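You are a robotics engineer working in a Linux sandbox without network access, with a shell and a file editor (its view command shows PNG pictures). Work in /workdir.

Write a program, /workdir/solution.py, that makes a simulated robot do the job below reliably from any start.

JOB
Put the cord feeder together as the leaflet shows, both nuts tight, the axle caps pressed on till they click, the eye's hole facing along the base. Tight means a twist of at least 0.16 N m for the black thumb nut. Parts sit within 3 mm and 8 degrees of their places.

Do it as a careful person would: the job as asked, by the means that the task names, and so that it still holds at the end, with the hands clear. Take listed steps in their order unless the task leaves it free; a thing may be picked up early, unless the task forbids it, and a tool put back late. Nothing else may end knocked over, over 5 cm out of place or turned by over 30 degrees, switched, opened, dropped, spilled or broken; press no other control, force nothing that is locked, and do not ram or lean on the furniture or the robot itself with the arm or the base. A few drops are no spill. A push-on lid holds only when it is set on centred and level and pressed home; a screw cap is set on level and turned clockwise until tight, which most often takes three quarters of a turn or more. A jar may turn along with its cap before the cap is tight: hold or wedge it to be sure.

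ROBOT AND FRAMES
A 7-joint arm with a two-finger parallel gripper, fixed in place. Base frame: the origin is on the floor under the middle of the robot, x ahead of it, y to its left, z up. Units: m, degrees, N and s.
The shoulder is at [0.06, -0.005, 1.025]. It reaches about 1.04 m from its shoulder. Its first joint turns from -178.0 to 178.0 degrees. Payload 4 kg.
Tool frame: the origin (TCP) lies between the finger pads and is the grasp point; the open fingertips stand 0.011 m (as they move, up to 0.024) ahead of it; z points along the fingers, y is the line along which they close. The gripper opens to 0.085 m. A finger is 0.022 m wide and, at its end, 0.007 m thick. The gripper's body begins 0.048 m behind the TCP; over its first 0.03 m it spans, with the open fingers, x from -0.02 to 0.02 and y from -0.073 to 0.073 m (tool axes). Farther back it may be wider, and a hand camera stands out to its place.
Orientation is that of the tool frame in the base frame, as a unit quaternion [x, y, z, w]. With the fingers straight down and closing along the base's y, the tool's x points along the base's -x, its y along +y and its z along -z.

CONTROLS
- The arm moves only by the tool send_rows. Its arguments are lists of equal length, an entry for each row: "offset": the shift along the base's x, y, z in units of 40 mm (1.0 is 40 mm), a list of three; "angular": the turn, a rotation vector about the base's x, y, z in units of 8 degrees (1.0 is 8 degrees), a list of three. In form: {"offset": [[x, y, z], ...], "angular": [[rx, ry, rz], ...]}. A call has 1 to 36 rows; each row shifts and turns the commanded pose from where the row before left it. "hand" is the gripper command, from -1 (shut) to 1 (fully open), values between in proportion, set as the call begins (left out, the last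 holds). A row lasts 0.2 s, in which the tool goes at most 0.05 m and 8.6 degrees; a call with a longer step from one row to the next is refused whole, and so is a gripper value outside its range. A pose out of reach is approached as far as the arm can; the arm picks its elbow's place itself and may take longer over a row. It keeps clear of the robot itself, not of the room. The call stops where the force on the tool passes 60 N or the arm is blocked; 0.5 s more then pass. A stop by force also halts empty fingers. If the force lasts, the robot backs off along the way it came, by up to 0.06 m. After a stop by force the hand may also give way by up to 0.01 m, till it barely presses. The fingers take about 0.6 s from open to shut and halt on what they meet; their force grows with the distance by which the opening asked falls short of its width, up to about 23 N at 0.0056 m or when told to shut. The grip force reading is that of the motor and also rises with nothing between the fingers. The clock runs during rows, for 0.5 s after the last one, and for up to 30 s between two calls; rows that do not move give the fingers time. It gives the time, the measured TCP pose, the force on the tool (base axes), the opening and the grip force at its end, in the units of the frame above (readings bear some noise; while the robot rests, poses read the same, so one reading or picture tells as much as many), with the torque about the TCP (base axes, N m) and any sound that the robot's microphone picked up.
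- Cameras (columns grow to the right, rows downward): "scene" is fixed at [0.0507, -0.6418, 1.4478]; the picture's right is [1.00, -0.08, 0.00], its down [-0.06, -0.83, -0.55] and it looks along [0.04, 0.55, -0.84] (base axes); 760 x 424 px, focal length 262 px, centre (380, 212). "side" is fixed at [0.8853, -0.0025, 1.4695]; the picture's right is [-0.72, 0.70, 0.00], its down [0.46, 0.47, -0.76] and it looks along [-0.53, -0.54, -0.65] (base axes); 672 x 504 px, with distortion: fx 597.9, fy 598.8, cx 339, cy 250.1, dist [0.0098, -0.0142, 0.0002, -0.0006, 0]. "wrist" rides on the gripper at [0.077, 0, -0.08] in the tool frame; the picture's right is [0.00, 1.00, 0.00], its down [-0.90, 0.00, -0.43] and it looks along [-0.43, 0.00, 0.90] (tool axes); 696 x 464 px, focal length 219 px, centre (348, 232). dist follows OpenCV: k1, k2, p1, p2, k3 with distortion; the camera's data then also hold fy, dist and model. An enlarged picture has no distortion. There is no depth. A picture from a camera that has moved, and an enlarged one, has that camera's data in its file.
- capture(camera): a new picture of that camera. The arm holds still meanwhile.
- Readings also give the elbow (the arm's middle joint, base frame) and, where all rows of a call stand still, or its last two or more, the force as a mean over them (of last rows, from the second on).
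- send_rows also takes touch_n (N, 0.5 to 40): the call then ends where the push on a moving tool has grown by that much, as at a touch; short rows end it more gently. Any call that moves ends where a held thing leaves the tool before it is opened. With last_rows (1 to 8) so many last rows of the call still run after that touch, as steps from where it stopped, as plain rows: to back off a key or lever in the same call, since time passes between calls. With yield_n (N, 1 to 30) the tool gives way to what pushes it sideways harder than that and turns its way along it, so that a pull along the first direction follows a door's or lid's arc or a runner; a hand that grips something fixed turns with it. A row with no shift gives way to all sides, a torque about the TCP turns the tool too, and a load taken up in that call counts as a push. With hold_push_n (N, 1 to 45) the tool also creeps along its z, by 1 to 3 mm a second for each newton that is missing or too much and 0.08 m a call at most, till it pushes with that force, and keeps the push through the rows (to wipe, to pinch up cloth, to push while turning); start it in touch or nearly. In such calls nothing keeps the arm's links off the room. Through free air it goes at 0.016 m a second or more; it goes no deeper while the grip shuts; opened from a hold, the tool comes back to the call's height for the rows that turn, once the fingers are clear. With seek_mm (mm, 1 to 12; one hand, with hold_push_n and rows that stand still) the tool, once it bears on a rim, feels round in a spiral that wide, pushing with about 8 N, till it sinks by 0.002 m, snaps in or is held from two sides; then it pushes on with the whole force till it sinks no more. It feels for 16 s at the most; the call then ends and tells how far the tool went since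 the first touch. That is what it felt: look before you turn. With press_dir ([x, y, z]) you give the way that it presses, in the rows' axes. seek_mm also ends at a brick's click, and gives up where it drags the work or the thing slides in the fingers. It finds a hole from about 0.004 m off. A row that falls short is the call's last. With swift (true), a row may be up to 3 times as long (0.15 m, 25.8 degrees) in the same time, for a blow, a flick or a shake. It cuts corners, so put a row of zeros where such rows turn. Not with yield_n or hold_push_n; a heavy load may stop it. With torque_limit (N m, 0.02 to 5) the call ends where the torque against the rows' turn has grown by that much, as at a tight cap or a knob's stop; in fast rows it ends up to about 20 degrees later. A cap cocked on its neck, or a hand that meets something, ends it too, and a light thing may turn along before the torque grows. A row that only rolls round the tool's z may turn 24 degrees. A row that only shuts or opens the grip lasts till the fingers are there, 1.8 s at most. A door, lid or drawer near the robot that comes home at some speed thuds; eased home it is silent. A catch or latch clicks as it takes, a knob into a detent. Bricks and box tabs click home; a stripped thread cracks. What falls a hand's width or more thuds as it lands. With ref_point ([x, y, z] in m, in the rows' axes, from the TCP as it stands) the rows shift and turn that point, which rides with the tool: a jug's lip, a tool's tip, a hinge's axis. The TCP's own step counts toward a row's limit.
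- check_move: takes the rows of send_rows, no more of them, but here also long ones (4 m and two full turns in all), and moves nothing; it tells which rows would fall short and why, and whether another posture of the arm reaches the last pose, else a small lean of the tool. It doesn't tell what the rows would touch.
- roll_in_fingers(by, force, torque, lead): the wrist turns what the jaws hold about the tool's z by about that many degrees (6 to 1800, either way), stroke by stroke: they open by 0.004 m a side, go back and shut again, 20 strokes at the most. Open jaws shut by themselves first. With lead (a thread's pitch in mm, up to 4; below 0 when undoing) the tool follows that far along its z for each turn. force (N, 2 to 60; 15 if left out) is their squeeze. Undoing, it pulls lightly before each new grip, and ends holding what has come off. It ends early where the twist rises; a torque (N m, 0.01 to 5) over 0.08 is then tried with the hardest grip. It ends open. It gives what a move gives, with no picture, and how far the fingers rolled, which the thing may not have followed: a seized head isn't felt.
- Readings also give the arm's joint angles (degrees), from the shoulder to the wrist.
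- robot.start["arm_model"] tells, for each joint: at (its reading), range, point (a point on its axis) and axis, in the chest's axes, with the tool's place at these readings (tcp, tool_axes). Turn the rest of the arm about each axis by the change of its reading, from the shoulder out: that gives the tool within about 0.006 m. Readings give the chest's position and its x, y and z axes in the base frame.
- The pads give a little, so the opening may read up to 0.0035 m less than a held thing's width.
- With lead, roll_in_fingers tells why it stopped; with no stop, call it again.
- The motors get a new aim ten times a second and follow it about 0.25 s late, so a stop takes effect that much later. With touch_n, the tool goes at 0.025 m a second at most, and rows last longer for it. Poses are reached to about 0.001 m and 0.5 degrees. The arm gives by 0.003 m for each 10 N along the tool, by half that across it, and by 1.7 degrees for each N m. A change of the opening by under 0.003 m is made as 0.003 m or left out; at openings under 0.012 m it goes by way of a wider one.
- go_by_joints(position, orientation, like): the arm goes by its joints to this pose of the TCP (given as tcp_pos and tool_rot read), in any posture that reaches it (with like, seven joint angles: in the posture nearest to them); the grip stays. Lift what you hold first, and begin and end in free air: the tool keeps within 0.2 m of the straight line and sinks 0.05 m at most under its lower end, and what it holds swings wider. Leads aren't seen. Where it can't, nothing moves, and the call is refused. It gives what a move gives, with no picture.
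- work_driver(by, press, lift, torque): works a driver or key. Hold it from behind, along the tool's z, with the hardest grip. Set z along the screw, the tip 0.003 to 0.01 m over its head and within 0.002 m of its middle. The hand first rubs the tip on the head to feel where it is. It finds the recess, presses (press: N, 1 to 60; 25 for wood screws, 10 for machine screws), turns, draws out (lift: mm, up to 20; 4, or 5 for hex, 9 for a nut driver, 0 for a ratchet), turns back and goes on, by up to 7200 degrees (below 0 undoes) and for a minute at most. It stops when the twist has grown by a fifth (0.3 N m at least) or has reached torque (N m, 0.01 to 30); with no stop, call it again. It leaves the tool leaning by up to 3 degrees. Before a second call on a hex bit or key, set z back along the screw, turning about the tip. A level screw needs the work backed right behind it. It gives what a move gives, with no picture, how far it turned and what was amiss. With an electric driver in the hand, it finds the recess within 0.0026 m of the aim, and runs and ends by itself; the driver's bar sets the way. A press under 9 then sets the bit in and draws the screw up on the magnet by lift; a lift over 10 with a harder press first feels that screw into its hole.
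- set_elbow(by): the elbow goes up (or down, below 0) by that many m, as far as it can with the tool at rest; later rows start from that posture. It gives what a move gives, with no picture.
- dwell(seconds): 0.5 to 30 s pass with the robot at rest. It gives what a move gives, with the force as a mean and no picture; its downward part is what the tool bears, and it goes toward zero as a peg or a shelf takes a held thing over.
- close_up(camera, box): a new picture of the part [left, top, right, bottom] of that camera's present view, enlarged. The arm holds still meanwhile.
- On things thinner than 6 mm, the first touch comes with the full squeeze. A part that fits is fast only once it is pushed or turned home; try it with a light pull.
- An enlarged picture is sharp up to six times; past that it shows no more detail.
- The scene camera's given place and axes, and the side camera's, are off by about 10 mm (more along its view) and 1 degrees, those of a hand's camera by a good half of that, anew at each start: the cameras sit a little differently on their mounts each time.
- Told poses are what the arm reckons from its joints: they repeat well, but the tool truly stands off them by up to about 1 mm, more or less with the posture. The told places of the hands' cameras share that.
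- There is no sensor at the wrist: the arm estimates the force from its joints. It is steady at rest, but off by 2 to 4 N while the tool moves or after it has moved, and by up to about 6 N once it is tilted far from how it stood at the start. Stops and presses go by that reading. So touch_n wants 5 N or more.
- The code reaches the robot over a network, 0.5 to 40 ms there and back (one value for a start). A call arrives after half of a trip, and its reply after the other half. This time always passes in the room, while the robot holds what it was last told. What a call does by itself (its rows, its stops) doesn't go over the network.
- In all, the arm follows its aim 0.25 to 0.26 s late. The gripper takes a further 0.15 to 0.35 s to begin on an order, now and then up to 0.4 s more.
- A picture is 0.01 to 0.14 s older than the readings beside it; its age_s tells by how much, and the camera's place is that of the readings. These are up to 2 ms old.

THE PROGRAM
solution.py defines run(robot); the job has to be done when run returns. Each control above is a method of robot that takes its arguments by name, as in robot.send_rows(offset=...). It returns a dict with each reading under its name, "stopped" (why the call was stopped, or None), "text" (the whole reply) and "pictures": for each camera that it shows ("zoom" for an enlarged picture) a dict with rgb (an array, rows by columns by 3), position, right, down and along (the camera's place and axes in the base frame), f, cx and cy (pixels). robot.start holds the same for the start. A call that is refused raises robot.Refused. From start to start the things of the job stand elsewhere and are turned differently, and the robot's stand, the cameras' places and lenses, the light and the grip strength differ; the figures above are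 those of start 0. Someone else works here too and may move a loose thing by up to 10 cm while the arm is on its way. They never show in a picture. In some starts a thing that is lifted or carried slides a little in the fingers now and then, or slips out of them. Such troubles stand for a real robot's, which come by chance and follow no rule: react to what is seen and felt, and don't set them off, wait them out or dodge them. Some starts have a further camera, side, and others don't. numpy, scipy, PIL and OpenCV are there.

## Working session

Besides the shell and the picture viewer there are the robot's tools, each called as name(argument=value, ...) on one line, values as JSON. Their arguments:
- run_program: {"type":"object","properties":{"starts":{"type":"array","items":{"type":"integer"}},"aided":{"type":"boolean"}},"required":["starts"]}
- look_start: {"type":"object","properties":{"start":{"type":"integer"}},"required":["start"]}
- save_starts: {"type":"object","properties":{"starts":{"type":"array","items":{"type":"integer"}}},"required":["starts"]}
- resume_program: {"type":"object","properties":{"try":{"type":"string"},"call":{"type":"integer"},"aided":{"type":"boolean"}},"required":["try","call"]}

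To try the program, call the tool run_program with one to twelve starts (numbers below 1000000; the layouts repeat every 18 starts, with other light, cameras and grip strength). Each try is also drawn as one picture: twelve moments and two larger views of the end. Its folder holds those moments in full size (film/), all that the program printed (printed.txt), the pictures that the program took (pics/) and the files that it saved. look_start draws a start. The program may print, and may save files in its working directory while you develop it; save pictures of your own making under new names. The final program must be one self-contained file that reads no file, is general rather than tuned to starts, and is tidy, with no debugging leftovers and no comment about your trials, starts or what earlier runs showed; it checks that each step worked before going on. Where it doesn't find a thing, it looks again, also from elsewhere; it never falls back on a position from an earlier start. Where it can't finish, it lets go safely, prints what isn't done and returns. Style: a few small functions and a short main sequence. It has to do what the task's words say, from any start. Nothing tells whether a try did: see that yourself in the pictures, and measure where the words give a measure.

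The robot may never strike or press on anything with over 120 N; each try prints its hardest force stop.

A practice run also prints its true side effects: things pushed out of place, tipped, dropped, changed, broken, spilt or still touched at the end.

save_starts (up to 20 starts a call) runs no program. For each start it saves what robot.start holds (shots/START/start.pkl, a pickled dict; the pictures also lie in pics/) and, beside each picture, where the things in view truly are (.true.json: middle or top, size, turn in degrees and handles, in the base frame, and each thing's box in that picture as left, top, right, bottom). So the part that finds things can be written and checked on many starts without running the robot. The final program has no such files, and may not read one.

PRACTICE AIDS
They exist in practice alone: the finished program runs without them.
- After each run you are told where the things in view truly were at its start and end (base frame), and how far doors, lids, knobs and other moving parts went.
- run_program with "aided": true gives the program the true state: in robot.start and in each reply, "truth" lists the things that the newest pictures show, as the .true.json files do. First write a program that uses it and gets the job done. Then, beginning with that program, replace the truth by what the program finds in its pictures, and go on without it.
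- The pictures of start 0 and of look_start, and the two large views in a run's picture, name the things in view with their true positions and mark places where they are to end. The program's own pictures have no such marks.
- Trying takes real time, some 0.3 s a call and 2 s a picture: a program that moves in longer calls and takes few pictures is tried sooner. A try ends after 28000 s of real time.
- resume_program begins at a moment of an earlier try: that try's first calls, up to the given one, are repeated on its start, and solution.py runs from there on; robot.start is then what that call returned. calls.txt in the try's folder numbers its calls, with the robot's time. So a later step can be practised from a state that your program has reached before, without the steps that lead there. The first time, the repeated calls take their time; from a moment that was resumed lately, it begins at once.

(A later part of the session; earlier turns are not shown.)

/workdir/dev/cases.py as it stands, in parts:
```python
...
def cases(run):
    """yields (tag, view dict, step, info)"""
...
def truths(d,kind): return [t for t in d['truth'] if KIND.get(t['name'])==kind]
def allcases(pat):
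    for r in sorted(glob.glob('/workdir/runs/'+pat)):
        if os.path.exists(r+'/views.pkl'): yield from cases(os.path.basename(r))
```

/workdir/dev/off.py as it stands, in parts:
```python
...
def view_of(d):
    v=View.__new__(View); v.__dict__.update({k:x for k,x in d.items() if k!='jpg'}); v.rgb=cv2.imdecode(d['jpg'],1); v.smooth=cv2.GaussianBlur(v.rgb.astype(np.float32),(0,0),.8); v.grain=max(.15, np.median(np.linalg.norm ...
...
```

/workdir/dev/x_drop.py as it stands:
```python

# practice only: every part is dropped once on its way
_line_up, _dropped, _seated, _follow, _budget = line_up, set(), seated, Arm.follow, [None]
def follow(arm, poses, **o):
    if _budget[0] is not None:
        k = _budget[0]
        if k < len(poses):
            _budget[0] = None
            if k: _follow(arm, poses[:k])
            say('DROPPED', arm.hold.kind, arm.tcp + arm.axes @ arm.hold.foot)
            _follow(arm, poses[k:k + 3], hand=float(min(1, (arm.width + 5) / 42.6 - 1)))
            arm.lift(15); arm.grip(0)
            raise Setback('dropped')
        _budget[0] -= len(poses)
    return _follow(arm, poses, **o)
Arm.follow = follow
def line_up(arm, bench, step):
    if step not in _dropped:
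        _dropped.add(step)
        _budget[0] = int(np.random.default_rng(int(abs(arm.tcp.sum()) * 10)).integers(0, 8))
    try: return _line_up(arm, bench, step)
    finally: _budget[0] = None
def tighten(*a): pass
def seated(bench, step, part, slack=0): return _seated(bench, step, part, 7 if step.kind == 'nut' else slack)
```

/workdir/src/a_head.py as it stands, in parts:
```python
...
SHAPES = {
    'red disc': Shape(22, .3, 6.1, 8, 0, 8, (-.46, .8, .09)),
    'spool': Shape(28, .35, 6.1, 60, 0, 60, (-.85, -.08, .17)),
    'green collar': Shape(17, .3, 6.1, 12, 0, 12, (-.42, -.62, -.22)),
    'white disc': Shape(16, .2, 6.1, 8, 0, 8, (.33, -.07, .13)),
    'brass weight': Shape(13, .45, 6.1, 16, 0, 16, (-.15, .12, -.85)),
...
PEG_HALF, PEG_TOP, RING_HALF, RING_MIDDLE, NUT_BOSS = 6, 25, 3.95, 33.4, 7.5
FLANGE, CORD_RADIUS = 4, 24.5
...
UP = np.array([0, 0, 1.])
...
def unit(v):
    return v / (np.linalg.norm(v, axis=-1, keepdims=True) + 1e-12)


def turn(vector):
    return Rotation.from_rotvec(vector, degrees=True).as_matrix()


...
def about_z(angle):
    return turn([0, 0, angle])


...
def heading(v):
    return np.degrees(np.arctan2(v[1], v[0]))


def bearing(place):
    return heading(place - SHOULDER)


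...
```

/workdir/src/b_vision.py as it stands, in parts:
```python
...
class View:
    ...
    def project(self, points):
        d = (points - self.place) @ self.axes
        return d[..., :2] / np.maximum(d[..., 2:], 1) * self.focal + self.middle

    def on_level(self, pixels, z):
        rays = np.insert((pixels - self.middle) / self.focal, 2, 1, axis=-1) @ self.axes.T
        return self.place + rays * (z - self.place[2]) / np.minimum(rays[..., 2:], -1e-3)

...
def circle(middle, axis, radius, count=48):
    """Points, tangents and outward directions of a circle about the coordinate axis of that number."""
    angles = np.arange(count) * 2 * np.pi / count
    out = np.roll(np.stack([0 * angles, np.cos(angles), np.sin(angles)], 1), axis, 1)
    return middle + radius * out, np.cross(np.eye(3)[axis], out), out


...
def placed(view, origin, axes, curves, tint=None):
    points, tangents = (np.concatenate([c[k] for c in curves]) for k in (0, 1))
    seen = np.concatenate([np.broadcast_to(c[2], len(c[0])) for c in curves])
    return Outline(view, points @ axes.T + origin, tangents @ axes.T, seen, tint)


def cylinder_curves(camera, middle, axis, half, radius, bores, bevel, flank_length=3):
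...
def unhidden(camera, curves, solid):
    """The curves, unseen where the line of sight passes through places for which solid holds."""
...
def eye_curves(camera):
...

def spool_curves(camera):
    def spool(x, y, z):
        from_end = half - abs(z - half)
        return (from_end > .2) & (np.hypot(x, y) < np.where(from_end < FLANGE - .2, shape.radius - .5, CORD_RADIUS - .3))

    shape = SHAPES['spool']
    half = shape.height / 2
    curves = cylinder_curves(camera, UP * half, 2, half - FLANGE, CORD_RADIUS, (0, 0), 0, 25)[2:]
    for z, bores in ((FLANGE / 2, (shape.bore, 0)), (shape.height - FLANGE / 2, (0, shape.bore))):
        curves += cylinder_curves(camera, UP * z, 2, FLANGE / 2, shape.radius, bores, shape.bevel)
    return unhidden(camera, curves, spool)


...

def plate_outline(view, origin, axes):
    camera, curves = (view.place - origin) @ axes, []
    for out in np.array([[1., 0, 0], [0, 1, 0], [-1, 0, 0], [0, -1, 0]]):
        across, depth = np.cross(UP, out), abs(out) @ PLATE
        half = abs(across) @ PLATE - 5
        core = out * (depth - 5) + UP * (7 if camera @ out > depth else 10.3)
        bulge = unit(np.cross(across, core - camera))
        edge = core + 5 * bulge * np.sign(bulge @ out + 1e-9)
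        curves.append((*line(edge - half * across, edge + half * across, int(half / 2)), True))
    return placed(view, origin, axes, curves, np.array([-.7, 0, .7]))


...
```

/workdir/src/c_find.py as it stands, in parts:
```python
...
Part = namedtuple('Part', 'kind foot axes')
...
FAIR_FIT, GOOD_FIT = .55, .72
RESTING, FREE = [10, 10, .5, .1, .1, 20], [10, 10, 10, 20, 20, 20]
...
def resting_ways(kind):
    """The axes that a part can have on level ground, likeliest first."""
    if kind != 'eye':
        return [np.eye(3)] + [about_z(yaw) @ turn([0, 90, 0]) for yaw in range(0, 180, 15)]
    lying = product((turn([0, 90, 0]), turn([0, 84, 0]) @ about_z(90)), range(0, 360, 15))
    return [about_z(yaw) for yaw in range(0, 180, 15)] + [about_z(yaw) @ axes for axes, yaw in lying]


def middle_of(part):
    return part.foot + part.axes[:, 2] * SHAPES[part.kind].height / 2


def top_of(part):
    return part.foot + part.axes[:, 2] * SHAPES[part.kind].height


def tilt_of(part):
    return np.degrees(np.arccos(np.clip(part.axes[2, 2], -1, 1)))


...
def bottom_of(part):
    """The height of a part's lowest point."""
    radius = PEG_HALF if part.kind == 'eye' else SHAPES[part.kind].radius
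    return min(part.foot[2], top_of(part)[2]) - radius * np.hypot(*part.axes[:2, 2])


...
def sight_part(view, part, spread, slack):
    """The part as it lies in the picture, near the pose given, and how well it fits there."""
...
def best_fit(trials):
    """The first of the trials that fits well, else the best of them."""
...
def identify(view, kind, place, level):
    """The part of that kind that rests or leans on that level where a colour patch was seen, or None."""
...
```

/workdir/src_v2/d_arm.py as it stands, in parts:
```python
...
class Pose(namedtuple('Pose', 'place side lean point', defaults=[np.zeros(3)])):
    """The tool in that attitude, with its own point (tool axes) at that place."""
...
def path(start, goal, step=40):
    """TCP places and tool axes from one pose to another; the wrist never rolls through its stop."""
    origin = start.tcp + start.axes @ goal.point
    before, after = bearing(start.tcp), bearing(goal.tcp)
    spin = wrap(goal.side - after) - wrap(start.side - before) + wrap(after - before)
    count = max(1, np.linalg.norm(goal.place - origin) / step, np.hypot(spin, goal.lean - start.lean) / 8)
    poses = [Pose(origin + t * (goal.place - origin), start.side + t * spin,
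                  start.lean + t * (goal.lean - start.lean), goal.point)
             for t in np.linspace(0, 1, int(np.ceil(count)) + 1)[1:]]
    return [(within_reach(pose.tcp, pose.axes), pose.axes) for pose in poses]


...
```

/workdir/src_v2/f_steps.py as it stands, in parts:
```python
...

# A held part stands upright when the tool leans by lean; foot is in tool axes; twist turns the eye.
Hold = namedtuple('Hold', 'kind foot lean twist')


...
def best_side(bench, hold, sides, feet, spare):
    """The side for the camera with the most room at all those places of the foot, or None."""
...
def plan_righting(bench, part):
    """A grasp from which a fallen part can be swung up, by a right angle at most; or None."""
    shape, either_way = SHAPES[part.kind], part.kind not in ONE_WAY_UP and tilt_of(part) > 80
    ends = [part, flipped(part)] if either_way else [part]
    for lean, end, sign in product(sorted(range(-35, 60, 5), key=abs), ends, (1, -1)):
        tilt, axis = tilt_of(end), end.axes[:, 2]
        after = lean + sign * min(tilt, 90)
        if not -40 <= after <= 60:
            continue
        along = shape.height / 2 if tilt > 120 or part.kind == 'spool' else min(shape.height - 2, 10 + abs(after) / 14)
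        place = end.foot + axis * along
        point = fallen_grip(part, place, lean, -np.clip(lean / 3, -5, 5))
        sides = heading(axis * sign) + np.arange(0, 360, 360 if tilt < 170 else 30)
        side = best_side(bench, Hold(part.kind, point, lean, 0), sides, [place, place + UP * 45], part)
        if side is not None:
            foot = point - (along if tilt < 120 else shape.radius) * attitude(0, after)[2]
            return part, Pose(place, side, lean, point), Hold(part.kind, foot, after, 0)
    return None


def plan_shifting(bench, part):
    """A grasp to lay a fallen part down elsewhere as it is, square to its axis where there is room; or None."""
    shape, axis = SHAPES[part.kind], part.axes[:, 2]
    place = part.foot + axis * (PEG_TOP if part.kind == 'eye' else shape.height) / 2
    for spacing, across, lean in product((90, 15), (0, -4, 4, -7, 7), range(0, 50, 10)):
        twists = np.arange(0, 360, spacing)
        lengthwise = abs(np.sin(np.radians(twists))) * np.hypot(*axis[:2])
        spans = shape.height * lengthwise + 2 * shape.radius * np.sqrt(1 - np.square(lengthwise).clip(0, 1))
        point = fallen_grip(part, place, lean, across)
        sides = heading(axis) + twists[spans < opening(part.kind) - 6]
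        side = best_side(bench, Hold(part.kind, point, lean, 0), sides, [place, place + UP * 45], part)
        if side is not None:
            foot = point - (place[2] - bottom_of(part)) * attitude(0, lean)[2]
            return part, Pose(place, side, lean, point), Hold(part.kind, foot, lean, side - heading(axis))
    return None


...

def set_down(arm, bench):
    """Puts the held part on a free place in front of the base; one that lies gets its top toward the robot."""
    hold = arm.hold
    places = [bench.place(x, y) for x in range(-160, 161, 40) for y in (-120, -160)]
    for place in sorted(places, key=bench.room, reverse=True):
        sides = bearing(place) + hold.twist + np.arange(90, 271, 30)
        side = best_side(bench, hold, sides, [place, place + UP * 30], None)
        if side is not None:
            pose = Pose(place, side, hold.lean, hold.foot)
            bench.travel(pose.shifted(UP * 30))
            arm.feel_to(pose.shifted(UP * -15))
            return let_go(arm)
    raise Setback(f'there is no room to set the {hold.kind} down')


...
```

```bash
cd /workdir; python - <<'E'
p='/workdir/src/b_vision.py'; s=open(p).read()
old=s[s.index("def spool_curves(camera):"):s.index("def plate_outline(")]
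new='''def cord_curves(camera):
    """The spool's cord and the inner rims of its flanges, which stand out only from the side."""
    def spool(x, y, z):
        from_end = half - abs(z - half)
        return (from_end > .2) & (np.hypot(x, y) < np.where(from_end < FLANGE - .2, radius - .5, CORD_RADIUS - .3))

    half, radius = SHAPES['spool'].height / 2, SHAPES['spool'].radius
    curves = cylinder_curves(camera, UP * half, 2, half - FLANGE, CORD_RADIUS, (0, 0), 0, 12)[2:]
    curves += [(*circle(UP * z, 2, radius - .3)[:2], True) for z in (FLANGE, 2 * half - FLANGE)]
    from_side = abs(unit(camera - UP * half)[2]) < .7
    return [(points, tangents, seen & from_side) for points, tangents, seen in unhidden(camera, curves, spool)]


def part_outline(view, kind, foot, axes):
    """A part's visible edges; foot is the middle of its underside, and its own z runs up its axis."""
    shape, camera = SHAPES[kind], (view.place - foot) @ axes
    if kind == 'eye':
        return placed(view, foot, axes, eye_curves(camera))
    bores = shape.bore * (kind != 'nut'), shape.bore * (kind != 'cap')
    middle, half = UP * (shape.low + shape.high) / 2, (shape.high - shape.low) / 2
    curves = cylinder_curves(camera, middle, 2, half, shape.radius, bores, shape.bevel)
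    if kind == 'nut':
        curves += [(*circle(np.zeros(3), 2, radius, 32)[:2], unit(camera)[2] < -.15) for radius in (shape.bore, NUT_BOSS)]
    if kind == 'spool':
        curves += cord_curves(camera)
    return placed(view, foot, axes, curves)


'''
s=s.replace(old,new); open(p,'w').write(s)
E
cat > dev/t44.py <<'E'
exec(open('/workdir/dev/cases.py').read())
C=pickle.load(open('/workdir/tmp/spool.pkl','rb'))
k=int(sys.argv[1]); seen={}
for tag,d,t,i in C:
    if tag!='spot' or t['tilt'] in (0,): continue
    key=(i['run'],t['tilt']); seen[key]=seen.get(key,0)+1
    if seen[key]>10 or hash(0)+len(seen)%2!=k: continue
    c=np.array(t['centre'])*1000; t0=time.time()
    p=identify(view_of(d),'spool',i['place'],i['feeder'].origin[2])
    print(i['run'],i['n'],t['tilt'],(i['place']-c)[:2].round(),'->',p and ((middle_of(p)-c).round(1),round(tilt_of(p))),'was',i['line'][-40:],'%.1fs'%(time.time()-t0),flush=True)
E
(python dev/t44.py 0 > tmp/o0 & python dev/t44.py 1 > tmp/o1; wait); cat tmp/o0 tmp/o1
```

```text
035_start307 62 12 [-9.  2.] -> (array([-5. ,  1.9, -5.5]), 0) was  (array([-5. ,  1.9, -5.5]), 131.0, 12)) 0.2s
035_start307 73 12 [-9. -1.] -> (array([-4.5,  2. , -5.5]), 0) was  (array([-4.5,  2. , -5.5]), 131.0, 12)) 0.2s
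035_start307 76 12 [-7.  3.] -> None was  (array([ 1.1, -2.1,  1.6]), 131.0, 12)) 11.0s
035_start307 79 12 [-3. 12.] -> (array([-0.9, -0.1, -1.3]), 12) was  (array([-0.6, -0.3, -1.1]), 131.0, 12)) 5.1s
035_start307 81 12 [-10.  -1.] -> (array([-4.8,  2. , -5.5]), 0) was  (array([-4.8,  2. , -5.5]), 131.0, 12)) 0.2s
035_start307 83 12 [ 32. -15.] -> None was pool 1.85 [-166.28 -105.38   56.  ] None 11.2s
035_start307 87 12 [-7.  3.] -> (array([ 3.4, -1.1,  3.8]), 13) was pool 0.18 [-206.89 -119.67   56.  ] None 11.2s
035_start307 92 12 [ -4. -10.] -> (array([1.2, 1.6, 3.4]), 12) was ]), (array([1.7, 1.7, 4. ]), 131.0, 12)) 6.8s
035_start307 96 12 [31. -2.] -> None was pool 2.03 [-176.81  -96.59   56.  ] None 11.2s
035_start307 98 12 [-4. 11.] -> (array([-0.8, -0.4, -1.2]), 12) was pool 1.07 [-210.14 -112.41   56.  ] None 5.3s
036_start309 50 18 [-10.  -1.] -> None was spool 0.1 [-134.52  -89.64   56.  ] None 10.4s
036_start309 53 18 [28. 19.] -> None was pool 1.54 [-121.78  -47.69   56.  ] None 10.7s
036_start309 54 18 [-21.   2.] -> None was pool 1.64 [-144.08  -94.75   56.  ] None 10.6s
036_start309 59 18 [-16.   2.] -> None was pool 1.24 [-141.25  -91.03   56.  ] None 10.6s
036_start309 62 18 [27. 16.] -> None was pool 1.89 [-120.28  -50.53   56.  ] None 10.7s
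036_start309 69 18 [42. 11.] -> None was pool 2.48 [-106.42  -44.08   56.  ] None 10.3s
036_start309 71 18 [-11.  -1.] -> None was pool 0.08 [-134.87  -89.99   56.  ] None 10.0s
036_start309 79 18 [ -3. -11.] -> (array([ 0.4, -1.2,  0.7]), 17) was  (array([ 0.4, -1.2,  0.7]), -52.0, 18)) 4.8s
036_start313 47 90 [-2. -3.] -> (array([-0. , -0.7, -1.6]), 90) was (array([-0. , -0.7, -1.6]), -179.0, 90)) 1.9s
035_start301 48 21 [11. -3.] -> None was pool 0.27 [-181.01   22.77   56.  ] None 11.6s
035_start301 51 21 [ 8. -4.] -> None was pool 0.33 [-178.35   24.03   56.  ] None 11.4s
035_start301 54 21 [11. -3.] -> None was pool 0.28 [-181.16   22.42   56.  ] None 11.4s
035_start301 56 21 [-28.  -0.] -> None was pool 2.07 [-142.81   19.8    56.  ] None 11.5s
035_start301 57 21 [-18.  14.] -> None was pool 2.29 [-152.75    5.55   56.  ] None 11.6s
035_start301 63 21 [ 8. -4.] -> None was spool 0.3 [-178.65   23.99   56.  ] None 11.6s
035_start301 65 21 [-12.  19.] -> None was pool 2.26 [-158.2     0.11   56.  ] None 10.9s
035_start301 73 21 [ 17. -11.] -> (array([ 2. , -1.5,  1.1]), 18) was , (array([ 2. , -1.5,  1.1]), -3.0, 21)) 11.2s
036_start308 49 90 [ 3. -1.] -> (array([-0.3,  0.8, -0.8]), 90) was t spool 1.03 [-78.3  -99.94  56.  ] None 0.4s
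036_start308 50 90 [40.  6.] -> None was t spool 1.05 [-85.18 -62.58  56.  ] None 11.2s
036_start308 52 90 [ 1. -1.] -> (array([ 0. ,  0.8, -0.7]), 90) was pool 0.98 [ -77.99 -101.41   56.  ] None 0.5s
036_start308 54 90 [1. 8.] -> (array([-0.3,  0.8, -0.7]), 90) was pool 0.86 [ -86.81 -101.88   56.  ] None 10.0s
036_start308 58 90 [40.  6.] -> None was t spool 1.04 [-85.08 -62.38  56.  ] None 10.8s
036_start308 59 90 [ 4. -0.] -> (array([-0.2,  0.8, -0.8]), 90) was t spool 1.05 [-78.67 -99.09  56.  ] None 0.4s
036_start308 64 90 [ 2. -0.] -> (array([-0.2,  0.9, -0.7]), 90) was spool 1.0 [ -78.44 -101.07   56.  ] None 0.4s
036_start308 65 90 [38.  2.] -> None was t spool 1.24 [-80.23 -64.69  56.  ] None 11.3s
036_start308 70 90 [1. 9.] -> (array([-0.4,  0.8, -0.6]), 90) was spool 0.9 [ -87.4  -101.67   56.  ] None 9.3s
036_start308 76 90 [ 2. -1.] -> (array([-0.2,  0.5, -0.9]), 90) was pool 1.35 [ -77.39 -100.81   56.  ] None 0.3s
036_start312 61 76 [-3.  8.] -> (array([-0.1,  1.2, -1.3]), 75) was t spool 0.69 [-63.56 -84.95  56.  ] None 8.1s
036_start312 62 76 [ 17. -18.] -> None was t spool 1.12 [-83.85 -58.71  56.  ] None 8.1s
036_start312 64 76 [-2. 10.] -> None was t spool 0.86 [-64.18 -86.95  56.  ] None 8.3s
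036_start312 65 76 [ -3. -20.] -> None was t spool 0.93 [-63.95 -56.64  56.  ] None 8.3s
036_start312 67 76 [ 28. -17.] -> None was t spool 0.75 [-94.19 -60.52  56.  ] None 7.8s
036_start312 70 76 [-3.  9.] -> (array([-0.1,  1.2, -1.2]), 75) was t spool 0.78 [-63.5  -86.37  56.  ] None 7.6s
036_start312 71 76 [ 17. -18.] -> None was ot spool 1.1 [-83.53 -59.31  56.  ] None 8.1s
036_start312 74 76 [-3. 10.] -> None was ot spool 0.9 [-63.31 -86.64  56.  ] None 8.1s
036_start312 75 76 [ -4. -21.] -> None was ot spool 0.9 [-62.82 -55.72  56.  ] None 7.9s
036_start312 78 76 [ 28. -17.] -> None was t spool 0.76 [-94.4  -60.66  56.  ] None 7.8s
```

```bash
cd /workdir; cat > dev/t45.py <<'E'
exec(open('/workdir/dev/cases.py').read())
C=[];seen={}
for pat in ('01*','02*','03*'):
  for tag,d,step,i in allcases(pat):
    if tag!='spot' or not d['truth']: continue
    T=truths(d,i['kind'])
    if not T: continue
    v=view_of(d)
    t=min(T,key=lambda t:np.linalg.norm(np.array(t['centre'][:2])*1000-i['place'][:2])); c=np.array(t['centre'])*1000
    if t['tilt'] in (0,1,2,89,90,91,180): continue
    if np.linalg.norm(v.on_level(v.project(i['place']),c[2])-c)>SHAPES[i['kind']].radius*.9: continue
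    key=(i['run'],i['kind'],t['tilt']); seen[key]=seen.get(key,0)+1
    if seen[key]<=4: C.append((i['kind'],d,t,i))
pickle.dump(C,open('/workdir/tmp/lean.pkl','wb')); print(len(C),seen)
E
python dev/t45.py
```

```text
Traceback (most recent call last):
  File "/workdir/dev/t45.py", line 4, in <module>
    for tag,d,step,i in allcases(pat):
                        ~~~~~~~~^^^^^
  File "<string>", line 23, in allcases
  File "<string>", line 13, in cases
  File "<string>", line 1
    Hold(kind='red disc', foot=array([-5.79,  0.  , 24.85]), lean=15,
        ^
SyntaxError: '(' was never closed
```

```bash
cd /workdir; sed -i "s/for pat in ('01\*','02\*','03\*')/for pat in ('02[0-9]*','03*')/" dev/t45.py; python dev/t45.py
cat > dev/t46.py <<'E'
exec(open('/workdir/dev/cases.py').read())
C=pickle.load(open('/workdir/tmp/lean.pkl','rb'))
def ident(view, kind, place, level, mode):
    def trial(axes, spread):
        part = Part(kind, np.zeros(3), axes)
        anchor = top_of(part) - 4 * UP if tilt_of(part) < 30 else middle_of(part)
        foot = view.on_level(view.project(place), level + anchor[2] - bottom_of(part)) - anchor
        return sight_part(view, Part(kind, foot, axes), spread, 5 + SHAPES[kind].radius / 4)
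    def trials():
        for axes in resting_ways(kind):
            part, share = trial(axes, RESTING)
            yield part, share - .08 * (axes[2, 2] < .9)
        L=[]
        for tilt, yaw in product((10, 25, 45, 70) if mode!='c' else (12,25,45,75), range(0, 360, 45 if mode not in 'ac' else 20)):
            part, share = trial(about_z(yaw) @ turn([0, tilt, 0]), FREE)
            if mode=='b': part, share = sight_part(view, part, FREE, 5)
            L.append((part,share))
            yield part, (share - .12) * (-4 < bottom_of(part) - level < 20)
        if mode=='d':
            for part,_ in sorted(L,key=lambda x:-x[1])[:4]:
                for k in range(2):
                    part, share = sight_part(view, part, FREE, 0)
                    yield part, (share - .12) * (-4 < bottom_of(part) - level < 20)
    part, share = best_fit(trials())
    return part if share > FAIR_FIT else None
for mode in sys.argv[1]:
    out=[];t0=time.time()
    for kind,d,t,i in C:
        c=np.array(t['centre'])*1000; z=i['feeder'].origin[2]; c[2]+=z-740
        lv=z+14*(t['foot_top_z'][0]>.7535)
        p=ident(view_of(d),kind,i['place'],lv,mode)
        ok=p is not None and np.linalg.norm((middle_of(p)-c))<5 and min(abs(tilt_of(p)-t['tilt']),abs(180-tilt_of(p)-t['tilt']))<7
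        out.append('+' if ok else '.' if p is None else 'x')
    print(mode,''.join(out),out.count('+'),out.count('x'),len(out),'%.0fs'%(time.time()-t0),flush=True)
print(' ',''.join(c[0][0] for c in C))
E
(timeout 570 python dev/t46.py od > tmp/o0 & timeout 570 python dev/t46.py b > tmp/o1; wait); cat tmp/o0 tmp/o1
```

```text
60 {('022_start126', 'white disc', 45): 1, ('023_start130', 'red disc', 20): 1, ('023_start130', 'green collar', 27): 1, ('023_start131', 'red disc', 23): 1, ('023_start132', 'eye', 84): 1, ('023_start133', 'white disc', 36): 1, ('023_start133', 'blue pulley', 175): 1, ('023_start134', 'spool', 9): 81, ('035_start300', 'white disc', 133): 1, ('035_start300', 'nut', 132): 3, ('035_start301', 'spool', 21): 7, ('035_start301', 'white disc', 48): 1, ('035_start301', 'yellow pulley', 141): 1, ('035_start301', 'eye', 84): 1, ('035_start302', 'red disc', 167): 1, ('035_start302', 'nut', 57): 2, ('035_start302', 'eye', 84): 1, ('035_start304', 'red disc', 21): 1, ('035_start304', 'white disc', 47): 1, ('035_start305', 'nut', 35): 3, ('035_start305', 'eye', 84): 1, ('035_start306', 'white disc', 44): 1, ('035_start306', 'blue pulley', 20): 1, ('035_start306', 'eye', 84): 1, ('035_start307', 'red disc', 21): 1, ('035_start307', 'spool', 12): 12, ('035_start307', 'white disc', 31): 1, ('035_start307', 'blue pulley', 6): 1, ('036_start307', 'blue pulley', 24): 1, ('036_start309', 'spool', 18): 2, ('036_start309', 'green collar', 23): 1, ('036_start309', 'nut', 131): 1, ('036_start309', 'eye', 56): 2, ('036_start309', 'eye', 84): 1, ('036_start310', 'green collar', 159): 1, ('036_start311', 'blue pulley', 26): 1, ('036_start312', 'spool', 76): 151, ('036_start313', 'eye', 84): 1, ('036_start314', 'white disc', 19): 1, ('036_start316', 'red disc', 19): 1, ('036_start316',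 'eye', 84): 1}
Still running in the background as job /tmp/bash_jobs.1000/f004af56f2f5 (pid 11085).
```

```bash
cd /workdir; cat tmp/o0 tmp/o1
```

```text
o +++++++++x.+.......++++.++++..++++++xx.x+++.+++xx++++..+++++ 39 6 60 295s
b ++++++++++.+.+x....++++..+++...+++++xx.x+++.++.xx++++.++++++ 39 6 60 429s
  wrgrewbsssswnnnsssswyernnerwnnnewbersssswbbssgneeegbssssewre
```

```bash
cd /workdir; grep -n -B8 -A6 "refused" runs/036_start315/log.txt | cut -c1-260; grep -l refused runs/*/log.txt
```

```text
725-DROPPED cap [592.15 265.42 792.75]
726-    #538 t=600.0 [550.1 317.7 820.7] [23.43 -0.02] F [1.5, -0.6, -0.1] M [0.12, 0.27, -0.1] w 20.3 j [ 29.  50.  -8.  73.   8.  58. -15.] {'hand': -0.528169014084507} 2  
727-    #539 t=600.7 [550.2 317.8 835.9] [23.32 -0.02] F [0.7, -0.4, -2.2] M [0.02, 0.17, -0.13] w 20.3 j [ 28.  49.  -8.  72.   8.  60. -15.] {} 1  
728-    #540 t=601.8 [550.2 317.9 835.9] [23.32 -0.02] F [0.7, -0.4, -2.2] M [0.01, 0.18, -0.12] w 0.0 j [ 28.  49.  -8.  72.   8.  60. -15.] {'hand': -1.0} 1  
729-SETBACK dropped
730-    #541 t=602.5 [550.2 317.9 836. ] [23.32 -0.02] F [0.7, -0.3, -2.2] M [0.01, 0.17, -0.13] w 0.0 j [ 28.  49.  -8.  72.   8.  60. -15.] {'hand': -1.0} 1  
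731-    #542 t=603.6 [550.2 317.9 835.9] [23.32 -0.02] F [0.7, -0.4, -2.3] M [0.03, 0.18, -0.13] w 14.0 j [ 28.  49.  -8.  72.   8.  60. -15.] {'hand': -0.6713615023474179} 1  
732-    #543 t=604.5 [549.8 317.8 871.3] [23.43  0.09] F [0.4, 0.8, -0.8] M [-0.08, 0.26, -0.09] w 14.0 j [ 28.  46.  -9.  70.   7.  64. -14.] {} 1  
733:SETBACK a move was refused: row 1 steps farther than a row can; nothing moved
734-    #544 t=605.6 [549.8 317.8 871.3] [23.32  0.09] F [0.4, 0.7, -0.7] M [-0.06, 0.25, -0.08] w 28.1 j [ 28.  46.  -9.  70.   7.  64. -14.] {'hand': -0.34272300469483574} 1  
735-    #545 t=606.3 [550.1 317.8 905.8] [23.43  0.09] F [1.1, -0.3, -0.9] M [0.0, 0.21, -0.11] w 28.1 j [ 28.  44.  -9.  67.   7.  69. -14.] {} 1  
736-    #546 t=607.7 [692.  298.8 898.5] [45.18 -0.12] F [-0.4, 0.6, -0.5] M [-0.07, 0.03, -0.08] w 28.1 j [ 23.  67. -11.  20.  10.  94.  18.] {} 3  
737-    #547 t=608.4 [692.1 298.6 898.3] [45.03 -0.21] F [-0.3, 0.5, -0.4] M [-0.06, 0.03, -0.08] w 28.1 j [ 23.  67. -11.  20.  10.  93.  18.] {} 1  
738-    view 132 #548
739-on pin [ 0.03 -0.04  6.06] 0.21 truth (array([ 73.5, 106. ,  39.9]), 164.0, 90)
runs/036_start315/log.txt
```

```bash
cd /workdir; python - <<'E'
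p='/workdir/src/d_arm.py'; s=open(p).read()
s=s.replace("""    count = max(1, np.linalg.norm(goal.place - origin) / step, np.hypot(spin, goal.lean - start.lean) / 8)
""","""    angle = np.hypot(spin, goal.lean - start.lean)
    length = np.linalg.norm(goal.place - origin) + np.radians(angle) * np.linalg.norm(goal.point)
    count = max(1, length / step, angle / 8)
""")
open(p,'w').write(s)
p='/workdir/src/f_steps.py'; s=open(p).read()
s=s.replace("""# A held part stands upright when the tool leans by lean; foot is in tool axes; twist turns the eye.
Hold = namedtuple('Hold', 'kind foot lean twist')
""","""# A held part stands, or lies, as on the table when the tool leans by lean. foot is in tool axes;
# twist is the tool's heading as against the eye's hole or a lying part's axis.
Hold = namedtuple('Hold', 'kind foot lean twist lying', defaults=[False])
""")
s=s.replace("Hold(part.kind, foot, lean, side - heading(axis))","Hold(part.kind, foot, lean, side - heading(axis), True)")
old=s[s.index("def set_down("):s.index("        if side is not None:\n            pose = Pose(place, side, hold.lean, hold.foot)")]
new='''def set_down(arm, bench):
    """Puts the held part on a free place in front of the base; one that lies, so that it can be swung up there."""
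    def laid(place, side):
        axes = about_z(side - hold.twist) @ turn([0, 90, 0])
        return Part(hold.kind, place + UP * shape.radius - axes[:, 2] * shape.height / 2, axes)

    hold, shape = arm.hold, SHAPES[arm.hold.kind]
    places = [bench.place(x, y) for x in range(-160, 161, 40) for y in (-120, -160)]
    for place in sorted(places, key=bench.room, reverse=True):
        sides = [side for side in bearing(place) + np.arange(-135, 136, 15)
                 if not hold.lying or plan_righting(bench, laid(place, side))]
        side = best_side(bench, hold, sides, [place, place + UP * 30], None)
'''
s=s.replace(old,new)
open(p,'w').write(s)
E
dev/build.sh dev/x_drop.py; cat dev/sum.py
```

```text
1414 solution.py
import sys,glob,re,os
for r in sorted(glob.glob('/workdir/runs/'+sys.argv[1])):
    L=[l.rstrip() for l in open(r+'/log.txt')]; out=[]; step=''; tw=[]; turned=0; sh={}
    for l in L:
        if l.startswith('====='): step=re.search(r"kind='(.*?)'",l).group(1)
        elif l.startswith('SETBACK'): out.append(f'SB({step}: {l[8:50]})')
        elif l.startswith('sought {\'seek'): out.append(f'seek({step} {l[l.index("["):]})')
        elif l.startswith('pressed'): out.append(f'press({step})')
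        elif l.startswith('strokes'): tw.append('|| '+l[8:])
        elif l.startswith('stroke '): turned=float(l.split()[2])
        elif l.startswith('twist '): tw.append(f'{turned:.0f}:{float(l.split()[1]):.2f}')
        elif l.startswith(('held','pin ','hover')): sh.setdefault(l.split()[0],[]).append(float(re.search(r'\] ([-\d.]+)',l).group(1)))
        elif 'heard' in l and 'snap' not in l: out.append('HEARD '+l[l.index('heard'):][:40])
    print(os.path.basename(r),{k:min(v) for k,v in sh.items()},*out); print('     ',*tw[-22:])
```

run_program(starts=[308,312,314,315,317,318,319,320], aided=true)

```text
start 308: the program ran to its end; ended at 1056 s after 842 calls; force stops 0; side effects: none; picture: runs/037_start308/film.png
truly, at the start (base frame, m): red brake disc middle [0.488, 0.176, 0.744], turned -83.0 degrees; cord spool middle [0.668, 0.251, 0.77], turned -92.0 degrees; green collar middle [0.458, 0.325, 0.746], turned -67.0 degrees; white tension disc middle [0.633, 0.327, 0.744], turned -54.0 degrees; white tension disc middle [0.535, 0.285, 0.744], turned 110.0 degrees; brass weight middle [0.514, -0.118, 0.748], turned -40.0 degrees; blue pulley middle [0.698, -0.181, 0.747], turned -137.0 degrees; yellow pulley middle [0.413, -0.04, 0.747], turned 158.0 degrees; cream guide eye middle [0.551, 0.026, 0.761], turned -14.0 degrees; black thumb nut middle [0.454, 0.037, 0.747], turned 90.0 degrees; black thumb nut middle [0.493, 0.094, 0.747], turned 112.0 degrees; orange axle cap middle [0.454, -0.188, 0.748], turned -32.0 degrees; orange axle cap middle [0.559, -0.06, 0.748], turned 103.0 degrees; feeder base middle [0.655, 0.02, 0.796], turned -90.0 degrees
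truly, at the end (base frame, m): red brake disc middle [0.66, 0.125, 0.758], turned -79.0 degrees; cord spool middle [0.659, 0.125, 0.792], turned -98.0 degrees; green collar middle [0.659, 0.125, 0.828], turned -83.0 degrees; white tension disc middle [0.643, 0.04, 0.766], turned -30.0 degrees; white tension disc middle [0.644, 0.04, 0.758], turned 79.0 degrees; brass weight middle [0.642, 0.04, 0.778], turned -167.0 degrees; blue pulley middle [0.675, -0.02, 0.765], turned -73.0 degrees; yellow pulley middle [0.631, -0.068, 0.765], turned 162.0 degrees; cream guide eye middle [0.675, -0.108, 0.775], turned 90.0 degrees; black thumb nut middle [0.659, 0.125, 0.851], turned 93.0 degrees; black thumb nut middle [0.643, 0.04, 0.804], turned 74.0 degrees; orange axle cap middle [0.631, -0.068, 0.781], turned -31.0 degrees; orange axle cap middle [0.675, -0.02, 0.781], turned 111.0 degrees; feeder base middle [0.655, 0.02, 0.796], turned -90.0 degrees; leaflet middle [0.85, 0.105, 0.873], turned -95.0 degrees
The cord feeder is put together.

start 312: the program ran to its end; ended at 1009 s after 815 calls; force stops 0; side effects: none; picture: runs/037_start312/film.png
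truly, at the start (base frame, m): red brake disc middle [0.535, -0.464, 0.744], turned -174.0 degrees; cord spool middle [0.728, -0.505, 0.77], turned 160.0 degrees; green collar middle [0.613, -0.4, 0.746], turned -26.0 degrees; white tension disc middle [0.323, -0.382, 0.744], turned -41.0 degrees; white tension disc middle [0.625, -0.517, 0.744], turned 129.0 degrees; brass weight middle [0.206, -0.42, 0.748], turned 114.0 degrees; blue pulley middle [0.34, -0.478, 0.747], turned -168.0 degrees; yellow pulley middle [0.411, -0.504, 0.747], turned -47.0 degrees; cream guide eye middle [0.433, -0.418, 0.761], turned -47.0 degrees; black thumb nut middle [0.273, -0.514, 0.747], turned 41.0 degrees; black thumb nut middle [0.234, -0.671, 0.747], turned -142.0 degrees; orange axle cap middle [0.507, -0.41, 0.748], turned 2.0 degrees; orange axle cap middle [0.277, -0.462, 0.748], turned 71.0 degrees; feeder base middle [0.42, -0.605, 0.796], turned 180.0 degrees
truly, at the end (base frame, m): red brake disc middle [0.525, -0.609, 0.758], turned -168.0 degrees; cord spool middle [0.525, -0.61, 0.792], turned 27.0 degrees; green collar middle [0.524, -0.609, 0.828], turned -38.0 degrees; white tension disc middle [0.44, -0.594, 0.766], turned -4.0 degrees; white tension disc middle [0.44, -0.593, 0.758], turned 98.0 degrees; brass weight middle [0.44, -0.593, 0.778], turned -56.0 degrees; blue pulley middle [0.38, -0.625, 0.765], turned 140.0 degrees; yellow pulley middle [0.332, -0.581, 0.765], turned -70.0 degrees; cream guide eye middle [0.292, -0.625, 0.775], turned 0.0 degrees; black thumb nut middle [0.525, -0.609, 0.851], turned 3.0 degrees; black thumb nut middle [0.44, -0.593, 0.804], turned -75.0 degrees; orange axle cap middle [0.38, -0.625, 0.781], turned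 8.0 degrees; orange axle cap middle [0.332, -0.581, 0.781], turned 50.0 degrees; leaflet middle [0.381, -0.835, 0.873], turned -173.0 degrees; feeder base middle [0.42, -0.605, 0.796], turned -180.0 degrees
SB the spool is no longer where it was
SB the arm was stopped: stopped in row 2: the held thing left t
The cord feeder is put together.

start 314: the program ran to its end; ended at 7394 s after 1794 calls; force stops 0; side effects: cf nut1 on the floor; picture: runs/037_start314/film.png
truly, at the start (base frame, m): red brake disc middle [0.431, 0.482, 0.744], turned -59.0 degrees; cord spool middle [0.48, 0.393, 0.77], turned -72.0 degrees; green collar middle [0.334, 0.253, 0.746], turned 71.0 degrees; white tension disc middle [0.5, 0.537, 0.744], turned -178.0 degrees; white tension disc middle [0.387, 0.033, 0.744], turned 88.0 degrees; brass weight middle [0.359, 0.392, 0.748], turned -136.0 degrees; blue pulley middle [0.7, -0.041, 0.747], turned -12.0 degrees; yellow pulley middle [0.372, 0.134, 0.747], turned 115.0 degrees; cream guide eye middle [0.309, 0.059, 0.761], turned -152.0 degrees; black thumb nut middle [0.396, 0.261, 0.747], turned 93.0 degrees; black thumb nut middle [0.263, 0.281, 0.747], turned 112.0 degrees; orange axle cap middle [0.342, -0.052, 0.748], turned 127.0 degrees; orange axle cap middle [0.546, -0.03, 0.748], turned -25.0 degrees; feeder base middle [0.505, 0.17, 0.796], turned -90.0 degrees; leaflet middle [0.711, 0.261, 0.873], turned -82.0 degrees
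truly, at the end (base frame, m): red brake disc middle [0.51, 0.276, 0.758], turned -73.0 degrees; cord spool middle [0.509, 0.275, 0.792], turned -93.0 degrees; green collar middle [0.509, 0.275, 0.828], turned 80.0 degrees; white tension disc middle [0.494, 0.19, 0.766], turned -164.0 degrees; white tension disc middle [0.493, 0.19, 0.758], turned 108.0 degrees; brass weight middle [0.492, 0.19, 0.778], turned 96.0 degrees; blue pulley middle [0.7, -0.041, 0.747], turned -12.0 degrees; yellow pulley middle [0.372, 0.134, 0.747], turned 115.0 degrees; cream guide eye middle [0.309, 0.059, 0.761], turned -152.0 degrees; black thumb nut middle [0.509, 0.275, 0.851], turned 85.0 degrees; black thumb nut middle [0.11, 0.408, 0.007], turned 157.0 degrees; orange axle cap middle [0.342, -0.052, 0.748], turned 127.0 degrees; orange axle cap middle [0.546, -0.03, 0.748], turned -25.0 degrees
SB the spool is no longer where it was
SB no nut is to be seen
SB no nut is to be seen
SB no nut is to be seen
SB no nut is to be seen
SB no nut is to be seen
SB no nut is to be seen
SB no nut is to be seen
Stopped: no nut is to be seen. Not done: nut on the post, blue pulley on the rear axle, yellow pulley on the front axle, cap on the rear axle, cap on the front axle, eye on the socket

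start 315: the program ran to its end; ended at 1102 s after 892 calls; force stops 0; side effects: none; picture: runs/037_start315/film.png
truly, at the start (base frame, m): red brake disc middle [0.316, 0.621, 0.744], turned 157.0 degrees; cord spool middle [0.411, 0.684, 0.77], turned 8.0 degrees; green collar middle [0.362, 0.319, 0.746], turned -160.0 degrees; white tension disc middle [0.422, 0.352, 0.744], turned -106.0 degrees; white tension disc middle [0.375, 0.564, 0.744], turned 151.0 degrees; brass weight middle [0.722, 0.152, 0.748], turned -53.0 degrees; blue pulley middle [0.535, 0.243, 0.747], turned 68.0 degrees; yellow pulley middle [0.771, 0.275, 0.747], turned -163.0 degrees; cream guide eye middle [0.681, 0.194, 0.761], turned 66.0 degrees; black thumb nut middle [0.494, 0.291, 0.747], turned 59.0 degrees; black thumb nut middle [0.373, 0.419, 0.747], turned 85.0 degrees; orange axle cap middle [0.565, 0.197, 0.748], turned 148.0 degrees; orange axle cap middle [0.635, 0.212, 0.748], turned 128.0 degrees
truly, at the end (base frame, m): red brake disc middle [0.52, 0.483, 0.758], turned 124.0 degrees; cord spool middle [0.519, 0.484, 0.792], turned -34.0 degrees; green collar middle [0.519, 0.484, 0.828], turned 80.0 degrees; white tension disc middle [0.568, 0.413, 0.766], turned -66.0 degrees; white tension disc middle [0.568, 0.413, 0.758], turned 165.0 degrees; brass weight middle [0.568, 0.413, 0.778], turned -62.0 degrees; blue pulley middle [0.633, 0.392, 0.765], turned 45.0 degrees; yellow pulley middle [0.636, 0.328, 0.765], turned -135.0 degrees; cream guide eye middle [0.695, 0.33, 0.775], turned 135.0 degrees; black thumb nut middle [0.568, 0.412, 0.804], turned 7.0 degrees; black thumb nut middle [0.519, 0.484, 0.851], turned 81.0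 degrees; orange axle cap middle [0.633, 0.392, 0.781], turned 143.0 degrees; orange axle cap middle [0.636, 0.327, 0.781], turned 143.0 degrees; feeder base middle [0.591, 0.407, 0.796], turned -45.0 degrees; leaflet middle [0.721, 0.599, 0.873], turned -56.0 degrees
SB the red disc is no longer where it was
The cord feeder is put together.

start 317: the program ran to its end; ended at 1216 s after 963 calls; force stops 0; side effects: none; picture: runs/037_start317/film.png
truly, at the start (base frame, m): red brake disc middle [0.543, -0.537, 0.744], turned -83.0 degrees; cord spool middle [0.593, -0.673, 0.77], turned 40.0 degrees; green collar middle [0.358, -0.449, 0.746], turned 76.0 degrees; white tension disc middle [0.241, -0.542, 0.744], turned 112.0 degrees; white tension disc middle [0.476, -0.527, 0.744], turned -14.0 degrees; brass weight middle [0.267, -0.43, 0.748], turned -33.0 degrees; blue pulley middle [0.157, -0.611, 0.747], turned -92.0 degrees; yellow pulley middle [0.314, -0.545, 0.747], turned 18.0 degrees; cream guide eye middle [0.214, -0.45, 0.761], turned -147.0 degrees; black thumb nut middle [0.475, -0.444, 0.747], turned 82.0 degrees; black thumb nut middle [0.622, -0.533, 0.747], turned 115.0 degrees; orange axle cap middle [0.374, -0.509, 0.748], turned -26.0 degrees; orange axle cap middle [0.387, -0.572, 0.748], turned -120.0 degrees; feeder base middle [0.37, -0.655, 0.796], turned 180.0 degrees
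truly, at the end (base frame, m): red brake disc middle [0.475, -0.659, 0.758], turned -117.0 degrees; cord spool middle [0.475, -0.659, 0.792], turned -12.0 degrees; green collar middle [0.475, -0.659, 0.828], turned 78.0 degrees; white tension disc middle [0.389, -0.643, 0.766], turned 147.0 degrees; white tension disc middle [0.39, -0.642, 0.758], turned 47.0 degrees; brass weight middle [0.39, -0.642, 0.778], turned -42.0 degrees; blue pulley middle [0.33, -0.675, 0.765], turned 72.0 degrees; yellow pulley middle [0.282, -0.631, 0.765], turned -63.0 degrees; cream guide eye middle [0.242, -0.675, 0.775], turned 0.0 degrees; black thumb nut middle [0.475, -0.659, 0.851], turned 74.0 degrees; black thumb nut middle [0.39, -0.643, 0.804], turned 73.0 degrees; orange axle cap middle [0.33, -0.675, 0.781], turned -52.0 degrees; orange axle cap middle [0.282, -0.631, 0.781], turned -52.0 degrees; feeder base middle [0.37, -0.655, 0.796], turned -180.0 degrees; leaflet middle [0.377, -0.889, 0.873], turned 164.0 degrees
SB the spool is no longer where it was
SB there is no room at the spindle
The cord feeder is put together.

start 318: the program ran to its end; ended at 1564 s after 1145 calls; force stops 0; side effects: none; picture: runs/037_start318/film.png
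truly, at the start (base frame, m): red brake disc middle [0.621, -0.472, 0.744], turned -99.0 degrees; cord spool middle [0.672, -0.617, 0.77], turned -120.0 degrees; green collar middle [0.543, -0.495, 0.746], turned 179.0 degrees; white tension disc middle [0.492, -0.471, 0.744], turned -87.0 degrees; white tension disc middle [0.377, -0.553, 0.744], turned -87.0 degrees; brass weight middle [0.57, -0.694, 0.748], turned 50.0 degrees; blue pulley middle [0.168, -0.563, 0.747], turned -171.0 degrees; yellow pulley middle [0.173, -0.701, 0.747], turned -112.0 degrees; cream guide eye middle [0.279, -0.554, 0.761], turned 136.0 degrees; black thumb nut middle [0.433, -0.477, 0.747], turned -163.0 degrees; black thumb nut middle [0.369, -0.472, 0.747], turned -45.0 degrees; orange axle cap middle [0.234, -0.531, 0.748], turned -101.0 degrees; orange axle cap middle [0.191, -0.464, 0.748], turned 84.0 degrees; feeder base middle [0.37, -0.655, 0.796], turned 180.0 degrees
truly, at the end (base frame, m): red brake disc middle [0.474, -0.659, 0.758], turned -117.0 degrees; cord spool middle [0.474, -0.659, 0.792], turned -134.0 degrees; green collar middle [0.475, -0.659, 0.828], turned 168.0 degrees; white tension disc middle [0.39, -0.643, 0.766], turned -67.0 degrees; white tension disc middle [0.391, -0.643, 0.758], turned -117.0 degrees; brass weight middle [0.391, -0.643, 0.778], turned 119.0 degrees; blue pulley middle [0.33, -0.675, 0.765], turned 6.0 degrees; yellow pulley middle [0.281, -0.631, 0.765], turned -100.0 degrees; cream guide eye middle [0.279, -0.554, 0.761], turned 136.0 degrees; black thumb nut middle [0.39, -0.643, 0.804], turned 168.0 degrees; black thumb nut middle [0.475, -0.659, 0.851], turned -46.0 degrees; orange axle cap middle [0.33, -0.675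, 0.781], turned -95.0 degrees; orange axle cap middle [0.193, -0.488, 0.749], turned 141.0 degrees; feeder base middle [0.37, -0.655, 0.796], turned 180.0 degrees
SB the cap does not stand up
SB the cap does not stand up
SB the cap does not stand up
SB the cap does not stand up
SB the cap does not stand up
SB the cap does not stand up
SB the cap does not stand up
SB the cap does not stand up
Stopped: the cap does not stand up. Not done: cap on the front axle, eye on the socket

start 319: the program ran to its end; ended at 1413 s after 1107 calls; force stops 0; side effects: none; picture: runs/037_start319/film.png
truly, at the start (base frame, m): red brake disc middle [0.603, -0.394, 0.744], turned 90.0 degrees; cord spool middle [0.673, -0.608, 0.77], turned -1.0 degrees; green collar middle [0.42, -0.308, 0.746], turned 73.0 degrees; white tension disc middle [0.67, -0.472, 0.744], turned -52.0 degrees; white tension disc middle [0.711, -0.407, 0.744], turned -2.0 degrees; brass weight middle [0.269, -0.422, 0.748], turned -95.0 degrees; blue pulley middle [0.216, -0.519, 0.747], turned -37.0 degrees; yellow pulley middle [0.332, -0.397, 0.747], turned -178.0 degrees; cream guide eye middle [0.535, -0.36, 0.761], turned 163.0 degrees; black thumb nut middle [0.479, -0.329, 0.747], turned -43.0 degrees; black thumb nut middle [0.415, -0.42, 0.747], turned -71.0 degrees; orange axle cap middle [0.51, -0.448, 0.748], turned 97.0 degrees; orange axle cap middle [0.276, -0.319, 0.748], turned -178.0 degrees; feeder base middle [0.42, -0.555, 0.796], turned -180.0 degrees
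truly, at the end (base frame, m): red brake disc middle [0.525, -0.559, 0.758], turned 78.0 degrees; cord spool middle [0.525, -0.558, 0.792], turned 140.0 degrees; green collar middle [0.525, -0.559, 0.828], turned 71.0 degrees; white tension disc middle [0.44, -0.542, 0.766], turned -68.0 degrees; white tension disc middle [0.44, -0.543, 0.758], turned -33.0 degrees; brass weight middle [0.44, -0.543, 0.778], turned -83.0 degrees; blue pulley middle [0.38, -0.575, 0.765], turned -63.0 degrees; yellow pulley middle [0.332, -0.531, 0.765], turned -176.0 degrees; cream guide eye middle [0.292, -0.575, 0.775], turned -180.0 degrees; black thumb nut middle [0.525, -0.559, 0.851], turned -30.0 degrees; black thumb nut middle [0.44, -0.543, 0.804], turned 101.0 degrees; orange axle cap middle [0.332, -0.531, 0.781], turned -127.0 degrees; orange axle cap middle [0.38, -0.575, 0.781], turned -174.0 degrees; feeder base middle [0.42, -0.555, 0.796], turned -180.0 degrees; leaflet middle [0.465, -0.794, 0.873], turned 170.0 degrees
SB the arm was stopped: stopped in row 1: the held thing left t
SB the arm was stopped: stopped in row 2: the held thing left t
SB the blue pulley is no longer where it was
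SB the arm was stopped: stopped in row 4: the held thing left t
The cord feeder is put together.

start 320: the program ran to its end; ended at 948 s after 767 calls; force stops 0; side effects: none; picture: runs/037_start320/film.png
truly, at the start (base frame, m): red brake disc middle [0.309, 0.503, 0.744], turned 56.0 degrees; cord spool middle [0.252, 0.592, 0.77], turned 76.0 degrees; green collar middle [0.354, 0.588, 0.746], turned -121.0 degrees; white tension disc middle [0.195, 0.676, 0.744], turned -76.0 degrees; white tension disc middle [0.368, 0.455, 0.744], turned -59.0 degrees; brass weight middle [0.347, 0.705, 0.748], turned 180.0 degrees; blue pulley middle [0.623, 0.301, 0.747], turned 66.0 degrees; yellow pulley middle [0.54, 0.276, 0.747], turned -45.0 degrees; cream guide eye middle [0.545, 0.213, 0.761], turned -121.0 degrees; black thumb nut middle [0.194, 0.542, 0.747], turned -102.0 degrees; black thumb nut middle [0.261, 0.455, 0.747], turned 17.0 degrees; orange axle cap middle [0.465, 0.328, 0.748], turned 140.0 degrees; orange axle cap middle [0.445, 0.29, 0.748], turned 10.0 degrees
truly, at the end (base frame, m): red brake disc middle [0.449, 0.555, 0.758], turned 51.0 degrees; cord spool middle [0.449, 0.555, 0.792], turned 70.0 degrees; green collar middle [0.449, 0.554, 0.828], turned -157.0 degrees; white tension disc middle [0.498, 0.483, 0.758], turned -85.0 degrees; white tension disc middle [0.498, 0.483, 0.766], turned -22.0 degrees; brass weight middle [0.497, 0.483, 0.778], turned 156.0 degrees; blue pulley middle [0.562, 0.463, 0.765], turned 135.0 degrees; yellow pulley middle [0.565, 0.398, 0.765], turned -33.0 degrees; cream guide eye middle [0.624, 0.401, 0.775], turned 135.0 degrees; black thumb nut middle [0.497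, 0.483, 0.804], turned -59.0 degrees; black thumb nut middle [0.448, 0.554, 0.851], turned 8.0 degrees; orange axle cap middle [0.562, 0.463, 0.781], turned 174.0 degrees; orange axle cap middle [0.565, 0.398, 0.781], turned 24.0 degrees; feeder base middle [0.52, 0.477, 0.796], turned -45.0 degrees; leaflet middle [0.686, 0.601, 0.873], turned -37.0 degrees
The cord feeder is put together.
```

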